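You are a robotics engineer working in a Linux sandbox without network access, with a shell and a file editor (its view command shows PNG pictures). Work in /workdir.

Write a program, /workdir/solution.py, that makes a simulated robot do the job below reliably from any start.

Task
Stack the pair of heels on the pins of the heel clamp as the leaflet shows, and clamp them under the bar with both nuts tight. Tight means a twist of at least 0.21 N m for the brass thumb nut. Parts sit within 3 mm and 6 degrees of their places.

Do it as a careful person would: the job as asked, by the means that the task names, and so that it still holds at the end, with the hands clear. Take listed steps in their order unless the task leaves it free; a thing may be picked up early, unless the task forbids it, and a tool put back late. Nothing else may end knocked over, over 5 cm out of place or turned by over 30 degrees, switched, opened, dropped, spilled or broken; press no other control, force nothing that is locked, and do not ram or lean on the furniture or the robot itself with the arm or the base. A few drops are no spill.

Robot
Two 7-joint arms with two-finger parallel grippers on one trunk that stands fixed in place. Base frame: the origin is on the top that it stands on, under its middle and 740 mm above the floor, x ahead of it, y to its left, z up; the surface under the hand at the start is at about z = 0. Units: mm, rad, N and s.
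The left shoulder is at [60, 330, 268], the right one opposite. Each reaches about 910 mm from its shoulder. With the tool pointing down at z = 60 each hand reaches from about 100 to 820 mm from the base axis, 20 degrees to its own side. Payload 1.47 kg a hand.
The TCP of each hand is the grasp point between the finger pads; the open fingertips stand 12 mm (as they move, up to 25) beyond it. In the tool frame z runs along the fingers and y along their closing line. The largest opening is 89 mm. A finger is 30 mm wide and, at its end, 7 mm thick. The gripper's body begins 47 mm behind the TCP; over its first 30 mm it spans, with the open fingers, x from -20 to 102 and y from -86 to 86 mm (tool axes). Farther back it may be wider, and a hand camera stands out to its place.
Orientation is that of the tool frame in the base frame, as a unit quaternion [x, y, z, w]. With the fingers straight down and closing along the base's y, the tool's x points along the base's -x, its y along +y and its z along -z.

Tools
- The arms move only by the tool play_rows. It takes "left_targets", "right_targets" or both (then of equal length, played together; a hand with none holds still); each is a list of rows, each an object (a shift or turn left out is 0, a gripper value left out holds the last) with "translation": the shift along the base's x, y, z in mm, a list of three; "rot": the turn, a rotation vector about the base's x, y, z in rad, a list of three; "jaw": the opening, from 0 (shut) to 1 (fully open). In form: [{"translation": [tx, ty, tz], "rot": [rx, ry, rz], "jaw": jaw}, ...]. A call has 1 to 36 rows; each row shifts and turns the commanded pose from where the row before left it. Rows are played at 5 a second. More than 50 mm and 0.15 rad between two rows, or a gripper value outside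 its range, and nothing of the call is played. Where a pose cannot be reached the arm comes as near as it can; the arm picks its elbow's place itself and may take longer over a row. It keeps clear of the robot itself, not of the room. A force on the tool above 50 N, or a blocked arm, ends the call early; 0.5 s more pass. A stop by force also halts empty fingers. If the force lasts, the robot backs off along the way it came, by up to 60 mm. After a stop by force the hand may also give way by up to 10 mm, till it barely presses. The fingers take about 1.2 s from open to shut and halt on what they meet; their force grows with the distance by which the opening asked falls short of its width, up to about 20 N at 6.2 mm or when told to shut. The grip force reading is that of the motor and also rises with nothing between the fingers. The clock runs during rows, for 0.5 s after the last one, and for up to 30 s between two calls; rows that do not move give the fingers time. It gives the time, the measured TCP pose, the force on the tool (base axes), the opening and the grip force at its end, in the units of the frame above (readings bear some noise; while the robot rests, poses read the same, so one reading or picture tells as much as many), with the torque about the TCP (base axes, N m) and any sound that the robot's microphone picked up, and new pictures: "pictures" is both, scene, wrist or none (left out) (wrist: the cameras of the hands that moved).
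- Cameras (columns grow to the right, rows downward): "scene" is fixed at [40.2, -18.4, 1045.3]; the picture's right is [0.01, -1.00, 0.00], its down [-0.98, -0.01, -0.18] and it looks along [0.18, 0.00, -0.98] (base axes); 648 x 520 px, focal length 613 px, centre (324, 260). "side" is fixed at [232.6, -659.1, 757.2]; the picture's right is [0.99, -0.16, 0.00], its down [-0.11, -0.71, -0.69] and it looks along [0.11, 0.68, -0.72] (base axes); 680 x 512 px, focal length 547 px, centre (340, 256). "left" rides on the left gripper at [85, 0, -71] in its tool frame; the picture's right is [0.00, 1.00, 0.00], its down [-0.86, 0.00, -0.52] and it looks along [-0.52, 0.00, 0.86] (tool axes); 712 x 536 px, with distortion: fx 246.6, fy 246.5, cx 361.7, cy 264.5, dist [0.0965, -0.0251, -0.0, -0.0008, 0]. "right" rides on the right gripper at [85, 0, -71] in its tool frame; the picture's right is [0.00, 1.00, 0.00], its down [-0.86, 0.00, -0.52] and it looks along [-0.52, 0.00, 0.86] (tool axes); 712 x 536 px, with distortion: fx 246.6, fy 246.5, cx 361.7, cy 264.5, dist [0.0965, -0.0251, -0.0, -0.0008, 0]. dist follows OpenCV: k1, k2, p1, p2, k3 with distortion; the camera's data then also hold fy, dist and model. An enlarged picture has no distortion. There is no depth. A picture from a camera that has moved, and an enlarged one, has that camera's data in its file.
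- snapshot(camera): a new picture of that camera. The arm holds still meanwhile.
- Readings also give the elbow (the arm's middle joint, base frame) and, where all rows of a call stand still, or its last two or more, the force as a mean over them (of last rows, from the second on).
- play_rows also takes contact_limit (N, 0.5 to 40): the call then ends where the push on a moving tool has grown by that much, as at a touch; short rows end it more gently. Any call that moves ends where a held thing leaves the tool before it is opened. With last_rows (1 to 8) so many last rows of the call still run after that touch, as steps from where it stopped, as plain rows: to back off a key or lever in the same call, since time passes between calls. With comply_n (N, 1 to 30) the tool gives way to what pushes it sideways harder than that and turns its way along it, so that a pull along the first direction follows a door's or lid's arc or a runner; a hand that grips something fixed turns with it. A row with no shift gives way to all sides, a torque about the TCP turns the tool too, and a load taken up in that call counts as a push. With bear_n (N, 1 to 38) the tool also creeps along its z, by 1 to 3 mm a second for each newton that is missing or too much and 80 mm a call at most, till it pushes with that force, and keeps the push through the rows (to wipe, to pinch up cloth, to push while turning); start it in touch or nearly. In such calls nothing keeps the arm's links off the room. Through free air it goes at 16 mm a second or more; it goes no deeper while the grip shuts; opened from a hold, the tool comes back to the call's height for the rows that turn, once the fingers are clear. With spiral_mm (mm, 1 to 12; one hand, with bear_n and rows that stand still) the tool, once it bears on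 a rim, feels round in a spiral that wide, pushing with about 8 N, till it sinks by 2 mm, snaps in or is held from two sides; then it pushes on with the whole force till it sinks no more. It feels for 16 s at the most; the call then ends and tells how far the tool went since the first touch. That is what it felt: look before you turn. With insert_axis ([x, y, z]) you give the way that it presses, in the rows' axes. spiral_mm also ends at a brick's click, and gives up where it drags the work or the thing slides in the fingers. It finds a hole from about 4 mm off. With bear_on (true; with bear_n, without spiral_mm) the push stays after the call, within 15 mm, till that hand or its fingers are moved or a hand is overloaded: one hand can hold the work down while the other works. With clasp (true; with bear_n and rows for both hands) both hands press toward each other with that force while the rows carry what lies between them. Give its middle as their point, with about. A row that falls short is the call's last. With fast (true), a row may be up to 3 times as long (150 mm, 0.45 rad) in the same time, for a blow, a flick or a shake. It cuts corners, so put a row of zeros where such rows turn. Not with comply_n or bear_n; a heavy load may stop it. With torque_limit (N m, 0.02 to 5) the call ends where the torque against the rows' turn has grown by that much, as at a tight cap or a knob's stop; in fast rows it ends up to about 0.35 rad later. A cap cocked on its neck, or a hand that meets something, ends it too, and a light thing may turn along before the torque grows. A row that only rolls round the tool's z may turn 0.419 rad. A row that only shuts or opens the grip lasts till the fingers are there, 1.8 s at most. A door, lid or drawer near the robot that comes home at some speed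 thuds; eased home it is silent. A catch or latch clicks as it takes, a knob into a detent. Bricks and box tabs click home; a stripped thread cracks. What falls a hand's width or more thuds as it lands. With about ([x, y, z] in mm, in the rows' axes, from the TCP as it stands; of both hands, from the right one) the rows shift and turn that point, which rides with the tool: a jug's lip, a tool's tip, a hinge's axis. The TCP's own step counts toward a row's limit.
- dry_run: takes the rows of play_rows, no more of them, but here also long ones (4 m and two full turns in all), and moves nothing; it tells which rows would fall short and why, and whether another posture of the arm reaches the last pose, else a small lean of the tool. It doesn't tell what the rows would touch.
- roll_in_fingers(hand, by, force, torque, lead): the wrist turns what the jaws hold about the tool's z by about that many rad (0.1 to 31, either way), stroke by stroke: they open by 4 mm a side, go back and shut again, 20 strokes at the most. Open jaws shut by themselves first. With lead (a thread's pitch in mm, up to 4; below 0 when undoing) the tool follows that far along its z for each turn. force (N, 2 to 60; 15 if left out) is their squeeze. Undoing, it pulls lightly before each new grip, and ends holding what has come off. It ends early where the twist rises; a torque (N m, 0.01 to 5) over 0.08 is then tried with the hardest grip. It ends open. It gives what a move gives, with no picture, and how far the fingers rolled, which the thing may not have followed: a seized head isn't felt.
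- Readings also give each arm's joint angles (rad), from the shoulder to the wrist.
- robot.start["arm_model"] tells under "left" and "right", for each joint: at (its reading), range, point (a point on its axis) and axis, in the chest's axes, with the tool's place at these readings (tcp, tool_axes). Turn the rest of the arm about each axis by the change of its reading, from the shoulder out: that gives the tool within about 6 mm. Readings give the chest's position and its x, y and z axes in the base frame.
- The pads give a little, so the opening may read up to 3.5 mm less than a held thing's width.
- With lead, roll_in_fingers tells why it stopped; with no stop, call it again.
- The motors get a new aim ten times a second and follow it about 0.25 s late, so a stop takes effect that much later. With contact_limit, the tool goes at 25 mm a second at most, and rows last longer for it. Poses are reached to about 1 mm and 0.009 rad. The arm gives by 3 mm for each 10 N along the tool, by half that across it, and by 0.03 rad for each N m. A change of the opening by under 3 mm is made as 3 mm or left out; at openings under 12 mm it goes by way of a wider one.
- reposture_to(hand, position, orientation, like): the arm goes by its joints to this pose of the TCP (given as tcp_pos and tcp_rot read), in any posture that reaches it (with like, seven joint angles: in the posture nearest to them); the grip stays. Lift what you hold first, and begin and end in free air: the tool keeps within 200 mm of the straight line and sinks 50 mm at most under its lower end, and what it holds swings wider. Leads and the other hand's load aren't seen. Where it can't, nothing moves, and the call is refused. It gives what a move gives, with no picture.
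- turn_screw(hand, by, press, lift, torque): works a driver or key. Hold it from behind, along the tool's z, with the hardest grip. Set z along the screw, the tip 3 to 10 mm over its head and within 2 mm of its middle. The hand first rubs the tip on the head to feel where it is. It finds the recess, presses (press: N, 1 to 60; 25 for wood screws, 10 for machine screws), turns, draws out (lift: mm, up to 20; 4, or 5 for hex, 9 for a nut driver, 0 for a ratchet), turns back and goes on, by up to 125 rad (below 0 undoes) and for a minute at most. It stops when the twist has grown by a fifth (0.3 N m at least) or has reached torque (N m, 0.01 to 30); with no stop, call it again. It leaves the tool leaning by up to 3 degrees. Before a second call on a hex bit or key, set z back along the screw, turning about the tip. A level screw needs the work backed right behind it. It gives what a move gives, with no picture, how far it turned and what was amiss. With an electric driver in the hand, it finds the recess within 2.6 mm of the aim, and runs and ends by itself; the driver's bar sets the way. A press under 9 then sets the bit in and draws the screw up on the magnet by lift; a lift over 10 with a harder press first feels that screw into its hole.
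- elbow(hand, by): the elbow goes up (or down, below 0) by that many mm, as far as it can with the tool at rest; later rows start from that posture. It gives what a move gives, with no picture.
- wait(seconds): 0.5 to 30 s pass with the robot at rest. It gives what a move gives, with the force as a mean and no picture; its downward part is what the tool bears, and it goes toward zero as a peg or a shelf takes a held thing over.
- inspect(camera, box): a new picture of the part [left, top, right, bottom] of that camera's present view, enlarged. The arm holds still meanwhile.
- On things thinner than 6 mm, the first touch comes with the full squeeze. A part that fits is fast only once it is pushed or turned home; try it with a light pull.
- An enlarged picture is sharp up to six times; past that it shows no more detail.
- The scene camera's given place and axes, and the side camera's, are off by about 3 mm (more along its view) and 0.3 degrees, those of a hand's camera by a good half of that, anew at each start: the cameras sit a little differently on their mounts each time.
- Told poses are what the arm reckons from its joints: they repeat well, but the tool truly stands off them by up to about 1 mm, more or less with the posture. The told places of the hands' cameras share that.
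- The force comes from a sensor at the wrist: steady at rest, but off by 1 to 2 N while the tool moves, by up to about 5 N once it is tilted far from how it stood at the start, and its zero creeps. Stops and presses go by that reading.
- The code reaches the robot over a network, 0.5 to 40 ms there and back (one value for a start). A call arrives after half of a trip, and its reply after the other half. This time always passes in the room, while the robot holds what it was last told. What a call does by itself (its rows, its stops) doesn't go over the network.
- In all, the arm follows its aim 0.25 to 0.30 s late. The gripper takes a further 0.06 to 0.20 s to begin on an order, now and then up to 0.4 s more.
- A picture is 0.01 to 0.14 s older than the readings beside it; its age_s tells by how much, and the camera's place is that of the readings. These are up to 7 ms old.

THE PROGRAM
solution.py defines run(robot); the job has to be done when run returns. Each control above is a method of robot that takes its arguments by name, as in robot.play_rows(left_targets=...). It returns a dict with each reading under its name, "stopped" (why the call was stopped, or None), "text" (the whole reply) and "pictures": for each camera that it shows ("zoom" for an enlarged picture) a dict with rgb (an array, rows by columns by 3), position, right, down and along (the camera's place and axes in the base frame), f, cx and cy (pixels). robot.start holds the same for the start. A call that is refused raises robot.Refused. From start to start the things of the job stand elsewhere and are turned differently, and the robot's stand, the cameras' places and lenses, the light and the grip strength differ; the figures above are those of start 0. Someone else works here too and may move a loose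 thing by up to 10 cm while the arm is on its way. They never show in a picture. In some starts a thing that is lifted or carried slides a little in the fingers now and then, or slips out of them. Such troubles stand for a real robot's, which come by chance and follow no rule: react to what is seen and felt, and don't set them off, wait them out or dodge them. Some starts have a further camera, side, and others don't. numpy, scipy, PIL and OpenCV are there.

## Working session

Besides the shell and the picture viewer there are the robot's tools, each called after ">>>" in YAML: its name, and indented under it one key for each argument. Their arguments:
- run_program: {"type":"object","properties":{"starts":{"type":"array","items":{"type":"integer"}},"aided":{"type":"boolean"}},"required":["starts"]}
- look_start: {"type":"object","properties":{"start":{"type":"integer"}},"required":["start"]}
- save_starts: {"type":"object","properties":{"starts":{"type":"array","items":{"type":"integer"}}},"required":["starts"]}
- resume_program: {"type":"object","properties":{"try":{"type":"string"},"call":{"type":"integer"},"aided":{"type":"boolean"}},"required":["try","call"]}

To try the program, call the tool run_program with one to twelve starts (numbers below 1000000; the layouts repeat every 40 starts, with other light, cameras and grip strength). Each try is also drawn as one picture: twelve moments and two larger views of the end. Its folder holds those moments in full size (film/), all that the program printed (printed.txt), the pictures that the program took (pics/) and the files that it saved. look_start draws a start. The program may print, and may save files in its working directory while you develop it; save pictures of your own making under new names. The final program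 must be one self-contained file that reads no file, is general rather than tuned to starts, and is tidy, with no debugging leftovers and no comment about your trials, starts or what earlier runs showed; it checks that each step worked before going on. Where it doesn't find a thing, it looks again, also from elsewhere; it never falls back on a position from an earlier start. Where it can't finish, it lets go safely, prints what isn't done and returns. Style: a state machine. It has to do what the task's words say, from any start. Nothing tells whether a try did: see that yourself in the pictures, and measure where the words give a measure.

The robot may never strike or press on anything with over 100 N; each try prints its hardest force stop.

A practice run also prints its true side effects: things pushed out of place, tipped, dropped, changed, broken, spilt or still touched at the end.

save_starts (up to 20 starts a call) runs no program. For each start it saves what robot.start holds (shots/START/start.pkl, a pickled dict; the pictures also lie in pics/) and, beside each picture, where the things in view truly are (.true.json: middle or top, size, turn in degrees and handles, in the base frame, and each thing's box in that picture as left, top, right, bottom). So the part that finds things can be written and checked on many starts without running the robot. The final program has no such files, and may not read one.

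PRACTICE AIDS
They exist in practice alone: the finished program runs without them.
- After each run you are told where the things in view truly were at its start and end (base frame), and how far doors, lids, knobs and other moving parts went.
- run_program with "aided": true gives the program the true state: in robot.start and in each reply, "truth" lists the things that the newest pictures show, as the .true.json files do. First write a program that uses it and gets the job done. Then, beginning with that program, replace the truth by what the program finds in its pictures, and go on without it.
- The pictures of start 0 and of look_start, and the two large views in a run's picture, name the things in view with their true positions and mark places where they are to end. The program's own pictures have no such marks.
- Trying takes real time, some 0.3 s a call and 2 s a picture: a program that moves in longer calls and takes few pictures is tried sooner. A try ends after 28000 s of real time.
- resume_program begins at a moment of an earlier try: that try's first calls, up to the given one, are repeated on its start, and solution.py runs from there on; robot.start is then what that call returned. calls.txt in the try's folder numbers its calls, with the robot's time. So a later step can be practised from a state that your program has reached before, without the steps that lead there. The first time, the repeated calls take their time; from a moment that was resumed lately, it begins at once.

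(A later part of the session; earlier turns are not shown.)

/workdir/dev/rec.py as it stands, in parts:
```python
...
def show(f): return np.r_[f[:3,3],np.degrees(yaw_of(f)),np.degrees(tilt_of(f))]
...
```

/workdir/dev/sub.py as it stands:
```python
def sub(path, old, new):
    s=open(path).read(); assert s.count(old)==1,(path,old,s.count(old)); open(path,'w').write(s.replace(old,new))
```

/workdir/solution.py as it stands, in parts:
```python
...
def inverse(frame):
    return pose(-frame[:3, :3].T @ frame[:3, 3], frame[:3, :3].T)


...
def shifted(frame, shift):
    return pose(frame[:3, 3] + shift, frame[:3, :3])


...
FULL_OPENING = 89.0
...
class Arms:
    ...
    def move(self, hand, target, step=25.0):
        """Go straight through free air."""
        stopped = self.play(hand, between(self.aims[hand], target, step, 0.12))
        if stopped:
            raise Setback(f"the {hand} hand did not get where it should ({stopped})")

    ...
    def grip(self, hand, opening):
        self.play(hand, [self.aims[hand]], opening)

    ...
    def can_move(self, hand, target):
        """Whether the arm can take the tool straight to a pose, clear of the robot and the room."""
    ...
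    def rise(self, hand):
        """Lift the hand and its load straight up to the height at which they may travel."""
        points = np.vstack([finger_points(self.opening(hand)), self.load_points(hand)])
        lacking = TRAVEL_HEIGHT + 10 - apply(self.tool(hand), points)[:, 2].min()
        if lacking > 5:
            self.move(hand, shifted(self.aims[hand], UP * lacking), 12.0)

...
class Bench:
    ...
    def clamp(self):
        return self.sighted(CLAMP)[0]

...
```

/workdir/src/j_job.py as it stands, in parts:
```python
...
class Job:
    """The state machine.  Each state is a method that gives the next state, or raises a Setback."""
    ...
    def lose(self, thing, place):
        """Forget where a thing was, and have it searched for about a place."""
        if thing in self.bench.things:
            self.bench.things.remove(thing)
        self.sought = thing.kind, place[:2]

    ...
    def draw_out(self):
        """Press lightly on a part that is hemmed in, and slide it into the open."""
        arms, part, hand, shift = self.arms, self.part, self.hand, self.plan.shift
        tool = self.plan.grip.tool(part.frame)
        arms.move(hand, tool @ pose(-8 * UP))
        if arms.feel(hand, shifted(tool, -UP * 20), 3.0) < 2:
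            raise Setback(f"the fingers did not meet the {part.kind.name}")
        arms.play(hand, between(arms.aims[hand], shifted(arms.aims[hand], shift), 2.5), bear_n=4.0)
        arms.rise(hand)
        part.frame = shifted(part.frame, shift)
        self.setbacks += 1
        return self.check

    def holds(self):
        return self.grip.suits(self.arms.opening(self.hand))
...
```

```bash
cd /workdir; grep -v "fit assembly" runs/035_start275/log.txt | awk '/== draw_out/{f=1} /== examine/{f=0} f' | cut -c1-330 | head -70
```

```text
== draw_out c194 t309.6 cpu9 narrow lift 
   c195 t311.7 play r n2 d[ -0.05  -0.1  -30.28] r[-0.   0.2 -0. ]  -> [390.1, -309.7, 55.0] F[-0.3, 0.1, -0.3] T[-0.01, -0.05, 0.02] o0.0 g18.9 
   c196 t313.4 play r n12 d[  0.01  -0.04 -28.  ] r[ 0.  0. -0.] {'contact_limit': 3.0} -> [389.9, -309.7, 46.4] F[-0.5, 0.0, 0.3] T[-0.02, -0.07, 0.03] o0.0 g18.8 stopped in row 6 (right hand): the force on the tool changed by as much as was asked; the commanded pose now lies on the row's line, as far along as the tool got
   c197 t316.9 play r n15 d[ 17.5  -30.31   0.  ] r[0. 0. 0.] {'bear_n': 4.0} -> [407.3, -339.3, 38.3] F[-0.5, 0.3, -0.4] T[-0.04, -0.07, 0.02] o0.0 g18.9 
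   c198 t318.9 play r n7 d[ 0.    0.   80.05] r[0. 0. 0.]  -> [407.6, -339.4, 118.3] F[-0.5, 0.1, -0.7] T[-0.03, -0.07, 0.01] o0.0 g18.5 
== check c198 t318.9 cpu9 narrow lift 
   fit narrow lift v[5] [ 406.5  -338.47   13.47 -173.63    1.75] sup0.18 seen0.96 moved[ 0.04  0.31 -0.56] 1.6
!! Setback the narrow lift is not where it was let go
== recover c199 t318.9 cpu10 narrow lift 
== search c199 t318.9 cpu10 narrow lift 
   c200 t321.8 repo r   -> [406.5, -339.2, 230.5] F[-0.7, 0.1, -0.7] T[-0.02, -0.1, 0.01] o0.0 g18.2 
   fit narrow lift v[7] [ 400.79 -323.09   10.36 -177.57   22.93] sup0.85 seen1.00 moved[0.72 0.57 3.57] 7.8
== choose c202 t321.8 cpu12 narrow lift 
== draw_out c233 t372.1 cpu20 rubber tip 
   c234 t373.2 play r n2 d[ 11.82   0.86 -27.7 ] r[-0.8 -0.2  0. ]  -> [51.4, -520.6, 42.4] F[-0.6, -0.1, -0.2] T[0.01, -0.09, 0.02] o0.0 g18.4 
   c235 t374.8 play r n12 d[  3.17   0.01 -27.34] r[-0.  0.  0.] {'contact_limit': 3.0} -> [51.9, -520.4, 36.3] F[-1.0, -0.2, 0.4] T[-0.01, -0.07, 0.01] o0.0 g17.3 stopped in row 5 (right hand): the force on the tool changed by as much as was asked; the commanded pose now lies on the row's line, as far along as the tool got
   c236 t378.1 play r n14 d[33.81 -9.06  0.  ] r[0. 0. 0.] {'bear_n': 4.0} -> [85.9, -528.6, 36.5] F[-0.5, 0.1, 0.3] T[-0.01, -0.09, 0.01] o0.0 g17.0 
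   c237 t380.3 play r n8 d[ 0.    0.   84.94] r[0. 0. 0.]  -> [85.9, -528.6, 120.7] F[-0.4, 0.1, -0.5] T[-0.01, -0.08, 0.01] o0.0 g17.2 
== check c237 t380.3 cpu20 rubber tip 
   fit rubber tip v[17] [ 102.01 -527.8    -0.53   30.75    2.04] sup0.10 seen0.78 moved[ 0.41  0.64 -0.71] 2.6
!! Setback the rubber tip is not where it was let go
== recover c238 t380.3 cpu21 rubber tip 
== search c238 t380.3 cpu21 rubber tip 
   c239 t383.5 repo r   -> [15.7, -760.5, 280.7] F[-0.9, 0.3, -0.7] T[-0.11, -0.06, 0.14] o0.0 g17.9 
   c240 t385.8 repo r   -> [101.5, -528.2, 230.1] F[-0.9, 0.2, -0.6] T[-0.04, -0.14, 0.02] o0.0 g18.1 
   fit rubber tip v[19] [  73.62 -521.63   -0.32   31.48    0.31] sup0.92 seen1.00 moved[-0.87 -0.01 -1.71] 3.5
== draw_out c247 t391.2 cpu24 rubber tip 
   c248 t393.3 play r n2 d[ -0.7    1.14 -30.02] r[-0.8 -0.1  0.2]  -> [265.1, -518.4, 48.2] F[-0.6, 0.3, -0.4] T[-0.04, -0.09, 0.02] o0.0 g18.1 
   c249 t394.9 play r n12 d[ -0.03  -0.02 -28.  ] r[ 0. -0. -0.] {'contact_limit': 3.0} -> [265.4, -518.1, 40.5] F[-0.5, 0.4, 0.6] T[-0.03, -0.1, 0.02] o0.0 g17.4 stopped in row 6 (right hand): the force on the tool changed by as much as was asked; the commanded pose now lies on the row's line, as far along as the tool got
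   c250 t398.5 play r n15 d[-30.31 -17.5    0.  ] r[0. 0. 0.] {'bear_n': 4.0} -> [235.0, -536.3, 40.3] F[1.4, 1.9, 3.1] T[0.0, -0.15, 0.03] o0.0 g16.9 
   c251 t400.4 play r n7 d[ 0.    0.   77.97] r[0. 0. 0.]  -> [234.6, -535.9, 116.7] F[-0.7, 0.4, -0.7] T[-0.06, -0.09, 0.02] o0.0 g17.4 
== check c251 t400.4 cpu25 rubber tip 
   fit rubber tip v[22] [ 238.51 -535.63    7.54  110.74   18.21] sup0.35 seen1.00 moved[ 3.92 -0.26 -0.49] 18.6
!! Setback the rubber tip is not where it was let go
== recover c252 t400.4 cpu25 rubber tip 
== search c252 t400.4 cpu25 rubber tip 
   c253 t402.5 repo r   -> [234.0, -536.2, 230.8] F[-0.9, 0.2, -0.6] T[-0.04, -0.12, 0.03] o0.0 g18.0 
   fit rubber tip v[24] [ 250.29 -531.96    9.01  113.04    6.74] sup0.88 seen0.94 moved[ 0.86 -0.76  1.74] 1.8
== draw_out c260 t410.7 cpu33 thumb nut 
   c261 t414.2 play r n2 d[ -0.27   0.73 -30.61] r[-0.5 -0.   0.1]  -> [400.3, -545.8, 58.3] F[-0.6, 0.5, 0.0] T[-0.08, -0.09, 0.01] o0.0 g18.3 
   c262 t415.8 play r n12 d[ -0.08   0.08 -28.  ] r[ 0. -0.  0.] {'contact_limit': 3.0} -> [400.2, -545.2, 49.5] F[-0.6, 0.6, 0.7] T[-0.06, -0.07, 0.01] o0.0 g17.6 stopped in row 6 (right hand): the force on the tool changed by as much as was asked; the commanded pose now lies on the row's line, as far along as the tool got
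   c263 t419.2 play r n14 d[ -9.06 -33.81   0.  ] r[0. 0. 0.] {'bear_n': 4.0} -> [392.0, -579.8, 49.4] F[-0.7, 1.1, 4.2] T[-0.12, -0.07, 0.02] o0.0 g17.5 
   c264 t421.1 play r n6 d[ 0.    0.   68.97] r[0. 0. 0.]  -> [391.6, -578.9, 116.6] F[-0.7, 0.4, -0.5] T[-0.05, -0.09, 0.02] o0.0 g17.8 
== check c264 t421.1 cpu33 thumb nut 
   fit thumb nut v[27] [ 391.53 -578.37    8.63    0.99    0.4 ] sup0.87 seen1.00 moved[ 1.21 -0.19  0.09] 0.2
   fit thumb nut v[27] [ 391.53 -578.37    8.63    0.99    0.39] sup0.87 seen1.00 moved[-0. -0. -0.] 0.0
```

```bash
cd /workdir/dev && python3 - <<'EOF'
from sub import sub
sub('../src/j_job.py','''        arms.rise(hand)
        part.frame = shifted(part.frame, shift)
        self.setbacks += 1
        return self.check
''','''        arms.rise(hand)
        arms.grip(hand, FULL_OPENING)
        self.lose(part, part.middle + shift)
        self.setbacks += 1
        return self.search
''')
EOF
cat > p_drop.py <<'EOF'


_align=Job.align
_R=[None];_DROPS=[0]
def _drop_align(self):
    arms,hand=self.arms,self.hand;r=_R[0]
    if r.random()<0.3 and _DROPS[0]<4 and self.setbacks<2:
        a=r.uniform(0,7);t=shifted(arms.aims[hand],np.array([np.cos(a),np.sin(a),0])*r.uniform(10,70))
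        if arms.can_move(hand,t):
            _DROPS[0]+=1
            arms.move(hand,t);print('DROP',self.part.kind.name,show(inverse(self.bench.clamp.frame)@t@self.grip.held))
            arms.grip(hand,self.grip.width+12);arms.grip(hand,0)
    return _align(self)
Job.align=_drop_align
def run(robot):
    _R[0]=np.random.default_rng(int(abs(np.asarray(robot.start['pictures']['scene']['rgb'],float).sum())))
    Job(robot).run()
EOF
cd ..; ./build.sh dev/rec.py dev/p_drop.py; python3 -c "import ast;ast.parse(open('solution.py').read())"
```

```text
(no output)
```

>>> run_program:
  starts: [253,279,275,320,321,323,325,327,332,338,344,350]

```text
start 253: the program ran to its end; ended at 1114 s after 670 calls; force stops 0; side effects: none; picture: runs/036_start253/film.png
truly, at the start (base frame, mm): heel clamp middle [222.0, -299.0, 32.0], turned 68.0 degrees; wide heel lift middle [184.0, -111.0, 12.0], turned -63.0 degrees; wide heel lift middle [379.0, 38.0, 12.0], turned 113.0 degrees; medium heel lift middle [403.0, -99.0, 12.0], turned -167.0 degrees; medium heel lift middle [293.0, 6.0, 12.0], turned -98.0 degrees; narrow heel lift middle [292.0, -86.0, 12.0], turned -87.0 degrees; narrow heel lift middle [198.0, 24.0, 12.0], turned -8.0 degrees; rubber heel tip middle [102.0, -480.0, 4.0], turned 116.0 degrees; rubber heel tip middle [271.0, -493.0, 12.0], turned -95.0 degrees; clamp bar middle [242.0, -603.0, 13.0], turned 8.0 degrees; brass thumb nut middle [341.0, -493.0, 17.0], turned -90.0 degrees; brass thumb nut middle [445.0, -600.0, 14.0], turned -88.0 degrees; lift board middle [293.0, -40.0, 4.0], turned -90.0 degrees; heel leaflet middle [543.0, -290.0, 133.0], turned -90.0 degrees; yellow cloth middle [357.0, -779.0, 16.0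], its own corners [[312.0, -783.0, 19.0], [338.0, -894.0, 1.0], [311.0, -731.0, 11.0], [391.0, -708.0, 5.0]], 23% lying open; clamp parts board middle [293.0, -530.0, 4.0], turned -90.0 degrees
truly, at the end (base frame, mm): heel clamp middle [222.0, -299.0, 32.0], turned 68.0 degrees; wide heel lift middle [202.0, -337.0, 18.0], turned 67.0 degrees; wide heel lift middle [235.0, -257.0, 18.0], turned 68.0 degrees; medium heel lift middle [203.0, -338.0, 26.0], turned 68.0 degrees; medium heel lift middle [236.0, -257.0, 26.0], turned 67.0 degrees; narrow heel lift middle [204.0, -340.0, 34.0], turned 68.0 degrees; narrow heel lift middle [238.0, -258.0, 34.0], turned 68.0 degrees; rubber heel tip middle [206.0, -340.0, 42.0], turned 68.0 degrees; rubber heel tip middle [239.0, -258.0, 42.0], turned 68.0 degrees; clamp bar middle [222.0, -299.0, 51.0], turned 67.0 degrees; brass thumb nut middle [262.0, -201.0, 65.0], turned 14.0 degrees; brass thumb nut middle [182.0, -396.0, 65.0], turned 14.0 degrees; heel leaflet middle [543.0, -290.0, 133.0], turned -90.0 degrees
Setback: the rubber tip is not where it was.
DROP rubber tip [97.89 27.67 95.2   0.11  0.15]
Setback: the rubber tip has slipped out of the fingers.
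DROP thumb nut [96.47 33.42 96.34  0.1   0.19]
Setback: the thumb nut has slipped out of the fingers.
Setback: the thumb nut does not lie as it seemed to.
A nut is tight, with a twist of 0.33 N m.
A nut is tight, with a twist of 0.38 N m.
The heels are stacked and clamped.

start 279: the program ran to its end; ended at 1078 s after 704 calls; force stops 0; side effects: none; picture: runs/036_start279/film.png
truly, at the start (base frame, mm): heel clamp middle [263.0, -360.0, 32.0], turned -141.0 degrees; wide heel lift middle [177.0, -188.0, 11.0], turned -42.0 degrees; wide heel lift middle [428.0, -7.0, 10.0], turned -52.0 degrees; medium heel lift middle [381.0, -136.0, 12.0], turned -95.0 degrees; medium heel lift middle [284.0, -9.0, 12.0], turned -11.0 degrees; narrow heel lift middle [292.0, -136.0, 12.0], turned -87.0 degrees; narrow heel lift middle [171.0, -17.0, 12.0], turned 51.0 degrees; rubber heel tip middle [153.0, -533.0, 10.0], turned 131.0 degrees; rubber heel tip middle [271.0, -543.0, 12.0], turned -95.0 degrees; clamp bar middle [304.0, -617.0, 13.0], turned -170.0 degrees; brass thumb nut middle [345.0, -528.0, 17.0], turned 101.0 degrees; brass thumb nut middle [401.0, -543.0, 17.0], turned -90.0 degrees; lift board middle [293.0, -90.0, 4.0], turned -90.0 degrees; heel leaflet middle [541.0, -302.0, 133.0], turned -90.0 degrees; clamp parts board middle [293.0, -580.0, 4.0], turned -90.0 degrees; yellow cloth middle [356.0, -829.0, 16.0], its own corners [[312.0, -833.0, 19.0], [338.0, -944.0, 1.0], [311.0, -781.0, 11.0], [391.0, -758.0, 5.0]], 23% lying open
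truly, at the end (base frame, mm): heel clamp middle [264.0, -359.0, 32.0], turned -141.0 degrees; wide heel lift middle [232.0, -390.0, 18.0], turned -141.0 degrees; wide heel lift middle [301.0, -334.0, 18.0], turned -141.0 degrees; medium heel lift middle [231.0, -389.0, 26.0], turned -141.0 degrees; medium heel lift middle [300.0, -333.0, 26.0], turned 39.0 degrees; narrow heel lift middle [231.0, -387.0, 34.0], turned -142.0 degrees; narrow heel lift middle [299.0, -332.0, 34.0], turned -141.0 degrees; rubber heel tip middle [298.0, -331.0, 42.0], turned -141.0 degrees; rubber heel tip middle [230.0, -387.0, 42.0], turned -141.0 degrees; clamp bar middle [264.0, -359.0, 51.0], turned 39.0 degrees; brass thumb nut middle [182.0, -425.0, 65.0], turned -78.0 degrees; brass thumb nut middle [346.0, -293.0, 65.0], turned -117.0 degrees; heel leaflet middle [541.0, -302.0, 133.0], turned -90.0 degrees
DROP medium lift [-22.89   7.1   96.13  -0.11   0.13]
Setback: the medium lift has slipped out of the fingers.
DROP medium lift [57.74 10.14 96.2   0.07  0.27]
Setback: the medium lift has slipped out of the fingers.
DROP bar [36.45 -3.7  96.07 -0.03  0.09]
Setback: the bar has slipped out of the fingers.
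Setback: the bar does not lie as it seemed to.
DROP thumb nut [-43.8   22.87  97.16  90.26   0.17]
Setback: the thumb nut has slipped out of the fingers.
A nut is tight, with a twist of 0.36 N m.
Setback: the thumb nut does not lie as it seemed to.
A nut is tight, with a twist of 0.34 N m.
The heels are stacked and clamped.

start 275: the program ran to its end; ended at 1204 s after 753 calls; force stops 0; side effects: none; picture: runs/036_start275/film.png
truly, at the start (base frame, mm): heel clamp middle [286.0, -336.0, 32.0], turned -145.0 degrees; wide heel lift middle [181.0, -157.0, 12.0], turned -125.0 degrees; wide heel lift middle [366.0, -12.0, 12.0], turned -97.0 degrees; medium heel lift middle [381.0, -136.0, 12.0], turned -95.0 degrees; medium heel lift middle [293.0, -44.0, 12.0], turned -98.0 degrees; narrow heel lift middle [292.0, -136.0, 12.0], turned -87.0 degrees; narrow heel lift middle [219.0, -52.0, 12.0], turned 167.0 degrees; rubber heel tip middle [67.0, -520.0, 4.0], turned 31.0 degrees; rubber heel tip middle [265.0, -518.0, 12.0], turned 112.0 degrees; clamp bar middle [363.0, -637.0, 13.0], turned 167.0 degrees; brass thumb nut middle [341.0, -543.0, 17.0], turned -90.0 degrees; brass thumb nut middle [401.0, -543.0, 17.0], turned -90.0 degrees; heel leaflet middle [543.0, -340.0, 133.0], turned -90.0 degrees; lift board middle [293.0, -90.0, 4.0], turned -90.0 degrees; clamp parts board middle [293.0, -580.0, 4.0], turned -90.0 degrees
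truly, at the end (base frame, mm): heel clamp middle [287.0, -336.0, 32.0], turned -146.0 degrees; wide heel lift middle [252.0, -364.0, 18.0], turned -146.0 degrees; wide heel lift middle [325.0, -314.0, 18.0], turned -146.0 degrees; medium heel lift middle [251.0, -363.0, 26.0], turned -146.0 degrees; medium heel lift middle [325.0, -313.0, 26.0], turned -146.0 degrees; narrow heel lift middle [251.0, -362.0, 34.0], turned -146.0 degrees; narrow heel lift middle [324.0, -312.0, 34.0], turned -146.0 degrees; rubber heel tip middle [323.0, -311.0, 42.0], turned -147.0 degrees; rubber heel tip middle [250.0, -360.0, 42.0], turned -146.0 degrees; clamp bar middle [286.0, -337.0, 51.0], turned 34.0 degrees; brass thumb nut middle [200.0, -395.0, 65.0], turned 143.0 degrees; brass thumb nut middle [373.0, -277.0, 65.0], turned -114.0 degrees; heel leaflet middle [543.0, -340.0, 133.0], turned -90.0 degrees
Setback: the right hand did not get where it should (stopped in row 5 (right hand): the held thing left the tool; the commanded pose is now the measured one).
Setback: the medium lift cannot be put on as it is held.
Setback: the medium lift cannot be put on as it is held.
Setback: the right arm was stopped on its way (stopped (right hand): the held thing left the tool; the commanded pose is now the measured one).
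DROP bar [27.82 -8.8  96.54 -0.12  0.27]
Setback: the bar has slipped out of the fingers.
Setback: the right hand did not get where it should (stopped in row 7 (right hand): the held thing left the tool; the commanded pose is now the measured one).
Setback: the thumb nut has shifted in the fingers.
A nut is tight, with a twist of 0.37 N m.
Setback: the thumb nut does not lie as it seemed to.
A nut is tight, with a twist of 0.36 N m.
The heels are stacked and clamped.

start 320: the program ran to its end; ended at 916 s after 541 calls; force stops 0; side effects: none; picture: runs/036_start320/film.png
truly, at the start (base frame, mm): heel clamp middle [199.0, 7.0, 32.0], turned 76.0 degrees; wide heel lift middle [195.0, 196.0, 12.0], turned -83.0 degrees; wide heel lift middle [409.0, 297.0, 12.0], turned 88.0 degrees; medium heel lift middle [374.0, 204.0, 12.0], turned -18.0 degrees; medium heel lift middle [284.0, 342.0, 12.0], turned -93.0 degrees; narrow heel lift middle [292.0, 214.0, 12.0], turned -87.0 degrees; narrow heel lift middle [204.0, 306.0, 12.0], turned -83.0 degrees; rubber heel tip middle [127.0, -218.0, 4.0], turned 34.0 degrees; rubber heel tip middle [281.0, -229.0, 12.0], turned 156.0 degrees; clamp bar middle [391.0, -309.0, 13.0], turned 11.0 degrees; brass thumb nut middle [355.0, -230.0, 17.0], turned -6.0 degrees; brass thumb nut middle [198.0, -284.0, 17.0], turned 56.0 degrees; lift board middle [293.0, 260.0, 4.0], turned -90.0 degrees; heel leaflet middle [546.0, 9.0, 133.0], turned -90.0 degrees; clamp parts board middle [296.0, -243.0, 4.0], turned -92.0 degrees
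truly, at the end (base frame, mm): heel clamp middle [199.0, 7.0, 32.0], turned 76.0 degrees; wide heel lift middle [185.0, -34.0, 18.0], turned 76.0 degrees; wide heel lift middle [207.0, 50.0, 18.0], turned 76.0 degrees; medium heel lift middle [186.0, -35.0, 26.0], turned 76.0 degrees; medium heel lift middle [207.0, 50.0, 26.0], turned 76.0 degrees; narrow heel lift middle [187.0, -36.0, 34.0], turned -104.0 degrees; narrow heel lift middle [209.0, 50.0, 34.0], turned 76.0 degrees; rubber heel tip middle [188.0, -36.0, 42.0], turned 76.0 degrees; rubber heel tip middle [209.0, 49.0, 42.0], turned 76.0 degrees; clamp bar middle [199.0, 7.0, 51.0], turned 76.0 degrees; brass thumb nut middle [173.0, -95.0, 65.0], turned 24.0 degrees; brass thumb nut middle [224.0, 109.0, 65.0], turned 102.0 degrees
Setback: the medium lift is not where it was.
DROP narrow lift [69.34 37.15 95.56 -0.    0.19]
Setback: the narrow lift has slipped out of the fingers.
DROP narrow lift [-85.08  15.52  95.52   0.07   0.09]
Setback: the narrow lift has slipped out of the fingers.
DROP bar [ 10.09 -19.02  96.66  -0.14   0.04]
Setback: the bar has slipped out of the fingers.
A nut is tight, with a twist of 0.36 N m.
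Setback: the thumb nut does not lie as it seemed to.
A nut is tight, with a twist of 0.36 N m.
The heels are stacked and clamped.

start 321: the program ran to its end; ended at 1188 s after 678 calls; force stops 0; side effects: none; picture: runs/036_start321/film.png
truly, at the start (base frame, mm): heel clamp middle [197.0, -153.0, 32.0], turned 162.0 degrees; wide heel lift middle [173.0, 6.0, 12.0], turned -93.0 degrees; wide heel lift middle [375.0, 135.0, 12.0], turned 153.0 degrees; medium heel lift middle [389.0, 22.0, 12.0], turned 96.0 degrees; medium heel lift middle [266.0, 93.0, 12.0], turned -6.0 degrees; narrow heel lift middle [282.0, 18.0, 12.0], turned -87.0 degrees; narrow heel lift middle [194.0, 110.0, 12.0], turned -83.0 degrees; rubber heel tip middle [195.0, -363.0, 12.0], turned 138.0 degrees; rubber heel tip middle [342.0, -487.0, 12.0], turned 127.0 degrees; clamp bar middle [168.0, -497.0, 13.0], turned -8.0 degrees; brass thumb nut middle [412.0, -489.0, 17.0], turned -77.0 degrees; brass thumb nut middle [406.0, -404.0, 17.0], turned -135.0 degrees; heel leaflet middle [544.0, -196.0, 133.0], turned -91.0 degrees; lift board middle [283.0, 63.0, 4.0], turned -90.0 degrees; clamp parts board middle [293.0, -430.0, 4.0], turned -90.0 degrees; yellow cloth middle [357.0, -679.0, 16.0], its own corners [[312.0, -683.0, 19.0], [338.0, -794.0, 1.0], [311.0, -631.0, 11.0], [391.0, -608.0, 5.0]], 23% lying open
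truly, at the end (base frame, mm): heel clamp middle [197.0, -152.0, 32.0], turned 162.0 degrees; wide heel lift middle [154.0, -141.0, 18.0], turned 161.0 degrees; wide heel lift middle [238.0, -169.0, 18.0], turned 162.0 degrees; medium heel lift middle [154.0, -141.0, 26.0], turned 162.0 degrees; medium heel lift middle [238.0, -168.0, 26.0], turned 162.0 degrees; narrow heel lift middle [155.0, -140.0, 34.0], turned 162.0 degrees; narrow heel lift middle [238.0, -167.0, 34.0], turned 163.0 degrees; rubber heel tip middle [155.0, -138.0, 42.0], turned 162.0 degrees; rubber heel tip middle [239.0, -166.0, 42.0], turned 162.0 degrees; clamp bar middle [197.0, -152.0, 51.0], turned 162.0 degrees; brass thumb nut middle [97.0, -119.0, 65.0], turned -43.0 degrees; brass thumb nut middle [296.0, -185.0, 65.0], turned -16.0 degrees
DROP wide lift [-58.2  -59.51  96.49  -0.04   0.25]
Setback: the wide lift has slipped out of the fingers.
DROP wide lift [-92.18 -27.19  96.82  -0.04   0.24]
Setback: the wide lift has slipped out of the fingers.
DROP wide lift [-64.08  63.34  95.43  -0.07   0.11]
Setback: the wide lift has slipped out of the fingers.
Setback: the medium lift cannot be put on as it is held.
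DROP rubber tip [-90.7  -17.78  95.12   0.03   0.18]
Setback: the rubber tip has slipped out of the fingers.
A nut is tight, with a twist of 0.37 N m.
Setback: the right hand did not get where it should (stopped in row 6 (right hand): the held thing left the tool; the commanded pose is now the measured one).
A nut is tight, with a twist of 0.37 N m.
The heels are stacked and clamped.

start 323: the program ran to its end; ended at 584 s after 336 calls; force stops 0; side effects: none; picture: runs/036_start323/film.png
truly, at the start (base frame, mm): heel clamp middle [278.0, -283.0, 32.0], turned 86.0 degrees; wide heel lift middle [207.0, -54.0, 12.0], turned 5.0 degrees; wide heel lift middle [430.0, 28.0, 9.0], turned -93.0 degrees; medium heel lift middle [377.0, -74.0, 12.0], turned -94.0 degrees; medium heel lift middle [323.0, 34.0, 12.0], turned 167.0 degrees; narrow heel lift middle [288.0, -75.0, 12.0], turned -86.0 degrees; narrow heel lift middle [198.0, 16.0, 12.0], turned -82.0 degrees; rubber heel tip middle [174.0, -311.0, 4.0], turned 25.0 degrees; rubber heel tip middle [376.0, -464.0, 12.0], turned -83.0 degrees; clamp bar middle [171.0, -608.0, 13.0], turned -157.0 degrees; brass thumb nut middle [346.0, -534.0, 17.0], turned 180.0 degrees; brass thumb nut middle [327.0, -583.0, 17.0], turned -64.0 degrees; heel leaflet middle [543.0, -290.0, 133.0], turned -90.0 degrees; clamp parts board middle [293.0, -530.0, 4.0], turned -90.0 degrees; lift board middle [288.0, -29.0, 4.0], turned -89.0 degrees; yellow cloth middle [357.0, -779.0, 16.0], its own corners [[312.0, -783.0, 19.0], [338.0, -894.0, 1.0], [311.0, -731.0, 11.0], [391.0, -708.0, 5.0]], 23% lying open
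truly, at the end (base frame, mm): heel clamp middle [278.0, -283.0, 32.0], turned 86.0 degrees; wide heel lift middle [271.0, -326.0, 18.0], turned 86.0 degrees; wide heel lift middle [277.0, -238.0, 18.0], turned 86.0 degrees; medium heel lift middle [278.0, -238.0, 26.0], turned 87.0 degrees; medium heel lift middle [273.0, -327.0, 26.0], turned 86.0 degrees; narrow heel lift middle [274.0, -327.0, 34.0], turned 87.0 degrees; narrow heel lift middle [279.0, -239.0, 34.0], turned 86.0 degrees; rubber heel tip middle [171.0, -334.0, 4.0], turned 25.0 degrees; rubber heel tip middle [281.0, -239.0, 42.0], turned 86.0 degrees; clamp bar middle [171.0, -608.0, 13.0], turned -157.0 degrees; brass thumb nut middle [346.0, -534.0, 17.0], turned 180.0 degrees; brass thumb nut middle [327.0, -583.0, 17.0], turned -64.0 degrees; heel leaflet middle [543.0, -290.0, 133.0], turned -90.0 degrees
DROP narrow lift [-8.12 43.16 95.78 -0.19  0.18]
Setback: the narrow lift has slipped out of the fingers.
DROP narrow lift [ 50.25 -61.97  95.69   0.11   0.2 ]
Setback: the narrow lift has slipped out of the fingers.
Setback: the narrow lift is not where it was.
Setback: reposture_to was refused: it found no way there; nothing moved.
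Setback: no hand can take up a rubber tip as it seems to lie.
Setback: reposture_to was refused: it found no way there; nothing moved.
Setback: no hand can take up a rubber tip as it seems to lie.
Setback: reposture_to was refused: it found no way there; nothing moved.
Setback: no hand can take up a rubber tip as it seems to lie.
Setback: no hand can take up a rubber tip as it seems to lie.
Setback: no hand can take up a rubber tip as it seems to lie.
Setback: no hand can take up a rubber tip as it seems to lie.
Setback: no hand can take up a rubber tip as it seems to lie.
Not done: 1 x rubber tip, 1 x bar, 2 x thumb nut.

start 325: the program ran to its end; ended at 1207 s after 822 calls; force stops 0; side effects: none; picture: runs/036_start325/film.png
truly, at the start (base frame, mm): heel clamp middle [264.0, -288.0, 32.0], turned 35.0 degrees; wide heel lift middle [155.0, -115.0, 10.0], turned -8.0 degrees; wide heel lift middle [415.0, 13.0, 12.0], turned 65.0 degrees; medium heel lift middle [395.0, -104.0, 12.0], turned 87.0 degrees; medium heel lift middle [322.0, -3.0, 12.0], turned -111.0 degrees; narrow heel lift middle [294.0, -98.0, 12.0], turned -88.0 degrees; narrow heel lift middle [217.0, -34.0, 12.0], turned 160.0 degrees; rubber heel tip middle [79.0, -495.0, 4.0], turned -141.0 degrees; rubber heel tip middle [266.0, -468.0, 12.0], turned -119.0 degrees; clamp bar middle [281.0, -577.0, 13.0], turned 171.0 degrees; brass thumb nut middle [387.0, -510.0, 17.0], turned 93.0 degrees; brass thumb nut middle [407.0, -465.0, 17.0], turned -86.0 degrees; lift board middle [296.0, -52.0, 4.0], turned -91.0 degrees; heel leaflet middle [544.0, -305.0, 133.0], turned -89.0 degrees; clamp parts board middle [293.0, -530.0, 4.0], turned -90.0 degrees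; yellow cloth middle [356.0, -779.0, 16.0], its own corners [[312.0, -783.0, 19.0], [338.0, -894.0, 1.0], [311.0, -731.0, 11.0], [391.0, -708.0, 5.0]], 23% lying open
truly, at the end (base frame, mm): heel clamp middle [264.0, -288.0, 32.0], turned 35.0 degrees; wide heel lift middle [226.0, -311.0, 18.0], turned 35.0 degrees; wide heel lift middle [298.0, -260.0, 18.0], turned -145.0 degrees; medium heel lift middle [227.0, -312.0, 26.0], turned 35.0 degrees; medium heel lift middle [299.0, -261.0, 26.0], turned 35.0 degrees; narrow heel lift middle [227.0, -313.0, 34.0], turned 36.0 degrees; narrow heel lift middle [300.0, -262.0, 34.0], turned 35.0 degrees; rubber heel tip middle [228.0, -314.0, 42.0], turned 35.0 degrees; rubber heel tip middle [300.0, -263.0, 42.0], turned 35.0 degrees; clamp bar middle [264.0, -288.0, 51.0], turned 35.0 degrees; brass thumb nut middle [350.0, -228.0, 65.0], turned 94.0 degrees; brass thumb nut middle [178.0, -348.0, 65.0], turned 71.0 degrees; heel leaflet middle [544.0, -305.0, 133.0], turned -89.0 degrees
DROP wide lift [  4.81 -36.48  97.43   0.     0.18]
Setback: the wide lift has slipped out of the fingers.
DROP wide lift [85.36 10.59 97.07  0.22  0.2 ]
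Setback: the wide lift has slipped out of the fingers.
Setback: the narrow lift is not where it was.
DROP narrow lift [  5.57 -26.22  95.33   0.2    0.16]
Setback: the narrow lift has slipped out of the fingers.
DROP rubber tip [ 44.6  -51.79  95.53   0.14   0.23]
Setback: the rubber tip has slipped out of the fingers.
A nut is tight, with a twist of 0.40 N m.
A nut is tight, with a twist of 0.38 N m.
The heels are stacked and clamped.

start 327: the program ran to its end; ended at 997 s after 578 calls; force stops 0; side effects: none; picture: runs/036_start327/film.png
truly, at the start (base frame, mm): heel clamp middle [251.0, -1.0, 32.0], turned 62.0 degrees; wide heel lift middle [207.0, 214.0, 12.0], turned -88.0 degrees; wide heel lift middle [390.0, 290.0, 12.0], turned -92.0 degrees; medium heel lift middle [392.0, 216.0, 12.0], turned 94.0 degrees; medium heel lift middle [301.0, 298.0, 12.0], turned -103.0 degrees; narrow heel lift middle [289.0, 220.0, 12.0], turned -96.0 degrees; narrow heel lift middle [212.0, 306.0, 12.0], turned -88.0 degrees; rubber heel tip middle [147.0, -182.0, 9.0], turned -148.0 degrees; rubber heel tip middle [197.0, -281.0, 12.0], turned 165.0 degrees; clamp bar middle [373.0, -325.0, 5.0], turned 2.0 degrees; brass thumb nut middle [412.0, -186.0, 17.0], turned -87.0 degrees; brass thumb nut middle [380.0, -258.0, 17.0], turned -30.0 degrees; heel leaflet middle [543.0, 10.0, 133.0], turned -90.0 degrees; lift board middle [297.0, 252.0, 4.0], turned -95.0 degrees; clamp parts board middle [293.0, -230.0, 4.0], turned -90.0 degrees
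truly, at the end (base frame, mm): heel clamp middle [251.0, -1.0, 32.0], turned 62.0 degrees; wide heel lift middle [269.0, 40.0, 18.0], turned 62.0 degrees; wide heel lift middle [228.0, -38.0, 18.0], turned 62.0 degrees; medium heel lift middle [229.0, -39.0, 26.0], turned 62.0 degrees; medium heel lift middle [269.0, 39.0, 26.0], turned 62.0 degrees; narrow heel lift middle [271.0, 38.0, 34.0], turned 62.0 degrees; narrow heel lift middle [230.0, -40.0, 34.0], turned 62.0 degrees; rubber heel tip middle [231.0, -40.0, 42.0], turned 62.0 degrees; rubber heel tip middle [272.0, 38.0, 42.0], turned 62.0 degrees; clamp bar middle [251.0, -2.0, 51.0], turned -118.0 degrees; brass thumb nut middle [300.0, 92.0, 65.0], turned -53.0 degrees; brass thumb nut middle [202.0, -94.0, 65.0], turned 6.0 degrees
DROP wide lift [18.41 -1.48 97.05 -0.06  0.12]
Setback: the wide lift has slipped out of the fingers.
DROP wide lift [ 92.77 -11.69  96.59  -0.06   0.21]
Setback: the wide lift has slipped out of the fingers.
DROP medium lift [ -4.25 -24.17  96.61   0.24   0.21]
Setback: the medium lift has slipped out of the fingers.
DROP rubber tip [-58.29 -20.6   96.49  -0.03   0.1 ]
Setback: the rubber tip has slipped out of the fingers.
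A nut is tight, with a twist of 0.39 N m.
A nut is tight, with a twist of 0.38 N m.
The heels are stacked and clamped.

start 332: the program ran to its end; ended at 991 s after 583 calls; force stops 0; side effects: none; picture: runs/036_start332/film.png
truly, at the start (base frame, mm): heel clamp middle [282.0, -297.0, 32.0], turned 130.0 degrees; wide heel lift middle [158.0, -69.0, 10.0], turned 134.0 degrees; wide heel lift middle [397.0, 17.0, 12.0], turned -162.0 degrees; medium heel lift middle [382.0, -87.0, 12.0], turned -98.0 degrees; medium heel lift middle [284.0, 37.0, 12.0], turned 119.0 degrees; narrow heel lift middle [292.0, -82.0, 12.0], turned -90.0 degrees; narrow heel lift middle [174.0, 40.0, 12.0], turned -139.0 degrees; rubber heel tip middle [91.0, -498.0, 4.0], turned -13.0 degrees; rubber heel tip middle [280.0, -495.0, 12.0], turned 97.0 degrees; clamp bar middle [289.0, -571.0, 13.0], turned -4.0 degrees; brass thumb nut middle [353.0, -475.0, 17.0], turned 167.0 degrees; brass thumb nut middle [399.0, -531.0, 17.0], turned -154.0 degrees; lift board middle [296.0, -37.0, 4.0], turned -93.0 degrees; heel leaflet middle [543.0, -290.0, 133.0], turned -90.0 degrees; clamp parts board middle [292.0, -526.0, 4.0], turned -94.0 degrees; yellow cloth middle [356.0, -779.0, 16.0], its own corners [[312.0, -783.0, 19.0], [338.0, -894.0, 1.0], [311.0, -731.0, 11.0], [391.0, -708.0, 5.0]], 23% lying open
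truly, at the end (base frame, mm): heel clamp middle [282.0, -297.0, 32.0], turned 130.0 degrees; wide heel lift middle [252.0, -265.0, 18.0], turned 130.0 degrees; wide heel lift middle [308.0, -333.0, 18.0], turned -50.0 degrees; medium heel lift middle [252.0, -264.0, 26.0], turned 129.0 degrees; medium heel lift middle [309.0, -332.0, 26.0], turned 130.0 degrees; narrow heel lift middle [310.0, -331.0, 34.0], turned 130.0 degrees; narrow heel lift middle [254.0, -264.0, 34.0], turned 129.0 degrees; rubber heel tip middle [255.0, -263.0, 42.0], turned 129.0 degrees; rubber heel tip middle [311.0, -331.0, 42.0], turned 130.0 degrees; clamp bar middle [283.0, -297.0, 51.0], turned -50.0 degrees; brass thumb nut middle [349.0, -378.0, 65.0], turned -102.0 degrees; brass thumb nut middle [215.0, -216.0, 65.0], turned -45.0 degrees; heel leaflet middle [543.0, -290.0, 133.0], turned -90.0 degrees
DROP wide lift [ -1.77 -38.9   95.74   0.17   0.18]
Setback: the wide lift has slipped out of the fingers.
Setback: the wide lift is not where it was.
DROP bar [-9.24 16.82 96.33  0.06  0.06]
Setback: the bar has slipped out of the fingers.
DROP bar [22.46 -3.2  95.77 -0.09  0.29]
Setback: the bar has slipped out of the fingers.
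A nut is tight, with a twist of 0.36 N m.
Setback: the thumb nut does not lie as it seemed to.
DROP thumb nut [152.86 -26.84  95.98   0.05   0.22]
Setback: the thumb nut has slipped out of the fingers.
A nut is tight, with a twist of 0.37 N m.
The heels are stacked and clamped.

start 338: the program ran to its end; ended at 896 s after 569 calls; force stops 0; side effects: none; picture: runs/036_start338/film.png
truly, at the start (base frame, mm): heel clamp middle [194.0, 11.0, 32.0], turned 51.0 degrees; wide heel lift middle [169.0, 209.0, 12.0], turned 178.0 degrees; wide heel lift middle [382.0, 306.0, 12.0], turned -87.0 degrees; medium heel lift middle [381.0, 214.0, 12.0], turned -95.0 degrees; medium heel lift middle [293.0, 306.0, 12.0], turned -98.0 degrees; narrow heel lift middle [292.0, 214.0, 12.0], turned -87.0 degrees; narrow heel lift middle [200.0, 295.0, 12.0], turned 74.0 degrees; rubber heel tip middle [80.0, -164.0, 4.0], turned 12.0 degrees; rubber heel tip middle [266.0, -206.0, 12.0], turned -98.0 degrees; clamp bar middle [316.0, -302.0, 13.0], turned -175.0 degrees; brass thumb nut middle [336.0, -210.0, 17.0], turned -93.0 degrees; brass thumb nut middle [396.0, -213.0, 17.0], turned -93.0 degrees; heel leaflet middle [541.0, 43.0, 133.0], turned -88.0 degrees; lift board middle [293.0, 260.0, 4.0], turned -90.0 degrees; clamp parts board middle [286.0, -244.0, 4.0], turned -93.0 degrees
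truly, at the end (base frame, mm): heel clamp middle [194.0, 11.0, 32.0], turned 51.0 degrees; wide heel lift middle [163.0, -20.0, 18.0], turned 51.0 degrees; wide heel lift middle [218.0, 48.0, 18.0], turned 51.0 degrees; medium heel lift middle [164.0, -21.0, 26.0], turned 51.0 degrees; medium heel lift middle [220.0, 46.0, 26.0], turned 51.0 degrees; narrow heel lift middle [165.0, -22.0, 34.0], turned 51.0 degrees; narrow heel lift middle [221.0, 46.0, 34.0], turned 51.0 degrees; rubber heel tip middle [166.0, -23.0, 42.0], turned 51.0 degrees; rubber heel tip middle [222.0, 45.0, 42.0], turned 51.0 degrees; clamp bar middle [194.0, 12.0, 51.0], turned -129.0 degrees; brass thumb nut middle [260.0, 93.0, 65.0], turned -65.0 degrees; brass thumb nut middle [128.0, -70.0, 65.0], turned -57.0 degrees
DROP medium lift [63.65 -8.12 95.57  0.04  0.28]
Setback: the medium lift has slipped out of the fingers.
Setback: there is no clear way for the left arm.
Setback: the thumb nut does not lie as it seemed to.
A nut is tight, with a twist of 0.36 N m.
A nut is tight, with a twist of 0.38 N m.
The heels are stacked and clamped.

start 344: the program ran to its end; ended at 609 s after 385 calls; force stops 0; side effects: none; picture: runs/036_start344/film.png
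truly, at the start (base frame, mm): heel clamp middle [296.0, 58.0, 32.0], turned 173.0 degrees; wide heel lift middle [171.0, 188.0, 12.0], turned 35.0 degrees; wide heel lift middle [376.0, 328.0, 12.0], turned 52.0 degrees; medium heel lift middle [364.0, 220.0, 12.0], turned -92.0 degrees; medium heel lift middle [261.0, 295.0, 12.0], turned 97.0 degrees; narrow heel lift middle [292.0, 200.0, 12.0], turned -98.0 degrees; narrow heel lift middle [170.0, 303.0, 12.0], turned -9.0 degrees; rubber heel tip middle [147.0, -99.0, 4.0], turned -143.0 degrees; rubber heel tip middle [262.0, -207.0, 12.0], turned -162.0 degrees; clamp bar middle [382.0, -300.0, 13.0], turned 15.0 degrees; brass thumb nut middle [188.0, -255.0, 17.0], turned -111.0 degrees; brass thumb nut middle [401.0, -191.0, 17.0], turned -90.0 degrees; heel leaflet middle [543.0, 10.0, 133.0], turned -90.0 degrees; lift board middle [274.0, 261.0, 4.0], turned -87.0 degrees; clamp parts board middle [293.0, -228.0, 4.0], turned -90.0 degrees
truly, at the end (base frame, mm): heel clamp middle [296.0, 58.0, 32.0], turned 173.0 degrees; wide heel lift middle [251.0, 60.0, 18.0], turned 173.0 degrees; wide heel lift middle [339.0, 49.0, 18.0], turned 173.0 degrees; medium heel lift middle [252.0, 61.0, 26.0], turned 173.0 degrees; medium heel lift middle [339.0, 51.0, 26.0], turned 173.0 degrees; narrow heel lift middle [339.0, 52.0, 34.0], turned 172.0 degrees; narrow heel lift middle [252.0, 62.0, 34.0], turned 173.0 degrees; rubber heel tip middle [369.0, 39.0, 33.0], turned -176.0 degrees; rubber heel tip middle [252.0, 63.0, 42.0], turned 173.0 degrees; clamp bar middle [382.0, -300.0, 13.0], turned 15.0 degrees; brass thumb nut middle [188.0, -255.0, 17.0], turned -111.0 degrees; brass thumb nut middle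 [401.0, -191.0, 17.0], turned -90.0 degrees
DROP wide lift [ 11.45 -50.96  96.67   0.26   0.17]
Setback: the wide lift has slipped out of the fingers.
DROP medium lift [-63.82   2.87  95.98  -0.1    0.16]
Setback: the medium lift has slipped out of the fingers.
DROP rubber tip [ 19.73 -33.3   95.64  -0.25   0.26]
Setback: the rubber tip has slipped out of the fingers.
DROP rubber tip [-81.54  13.37  96.09   0.23   0.13]
Setback: the rubber tip has slipped out of the fingers.
Setback: the rubber tip is not where it was.
Setback: the rubber tip does not lie as it seemed to.
Setback: the rubber tip is not where it was.
Setback: the rubber tip does not lie as it seemed to.
Setback: the rubber tip is not where it was.
Setback: the rubber tip is not where it was.
Setback: the rubber tip is not where it was.
Setback: the rubber tip is not where it was.
Setback: the rubber tip is not where it was.
Setback: the rubber tip is not where it was.
Not done: 1 x rubber tip, 1 x bar, 2 x thumb nut.

start 350: the program ran to its end; ended at 248 s after 148 calls; force stops 0; side effects: none; picture: runs/036_start350/film.png
truly, at the start (base frame, mm): heel clamp middle [216.0, 1.0, 32.0], turned -90.0 degrees; wide heel lift middle [170.0, 210.0, 11.0], turned 12.0 degrees; wide heel lift middle [412.0, 296.0, 12.0], turned 171.0 degrees; medium heel lift middle [394.0, 215.0, 12.0], turned 0.0 degrees; medium heel lift middle [288.0, 262.0, 12.0], turned 5.0 degrees; narrow heel lift middle [300.0, 195.0, 12.0], turned -84.0 degrees; narrow heel lift middle [180.0, 299.0, 12.0], turned 176.0 degrees; rubber heel tip middle [93.0, -196.0, 4.0], turned 111.0 degrees; rubber heel tip middle [282.0, -226.0, 12.0], turned -109.0 degrees; clamp bar middle [294.0, -284.0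, 13.0], turned -2.0 degrees; brass thumb nut middle [344.0, -242.0, 17.0], turned -23.0 degrees; brass thumb nut middle [365.0, -183.0, 17.0], turned -24.0 degrees; heel leaflet middle [543.0, 10.0, 133.0], turned -90.0 degrees; lift board middle [299.0, 241.0, 4.0], turned -87.0 degrees; clamp parts board middle [296.0, -239.0, 4.0], turned -92.0 degrees
truly, at the end (base frame, mm): heel clamp middle [216.0, 1.0, 32.0], turned -90.0 degrees; wide heel lift middle [220.0, -42.0, 18.0], turned -89.0 degrees; wide heel lift middle [220.0, 45.0, 18.0], turned -89.0 degrees; medium heel lift middle [394.0, 215.0, 12.0], turned 0.0 degrees; medium heel lift middle [222.0, -72.0, 34.0], turned -91.0 degrees; narrow heel lift middle [300.0, 195.0, 12.0], turned -84.0 degrees; narrow heel lift middle [180.0, 299.0, 12.0], turned 176.0 degrees; rubber heel tip middle [93.0, -196.0, 4.0], turned 111.0 degrees; rubber heel tip middle [282.0, -226.0, 12.0], turned -109.0 degrees; clamp bar middle [294.0, -284.0, 13.0], turned -2.0 degrees; brass thumb nut middle [344.0, -242.0, 17.0], turned -23.0 degrees; brass thumb nut middle [365.0, -183.0, 17.0], turned -24.0 degrees
Setback: the wide lift is not where it was.
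DROP medium lift [58.33  2.49 95.73  0.08  0.21]
Setback: the medium lift has slipped out of the fingers.
Impasse: a medium lift cannot be found.
Not done: 2 x medium lift, 2 x narrow lift, 2 x rubber tip, 1 x bar, 2 x thumb nut.
```

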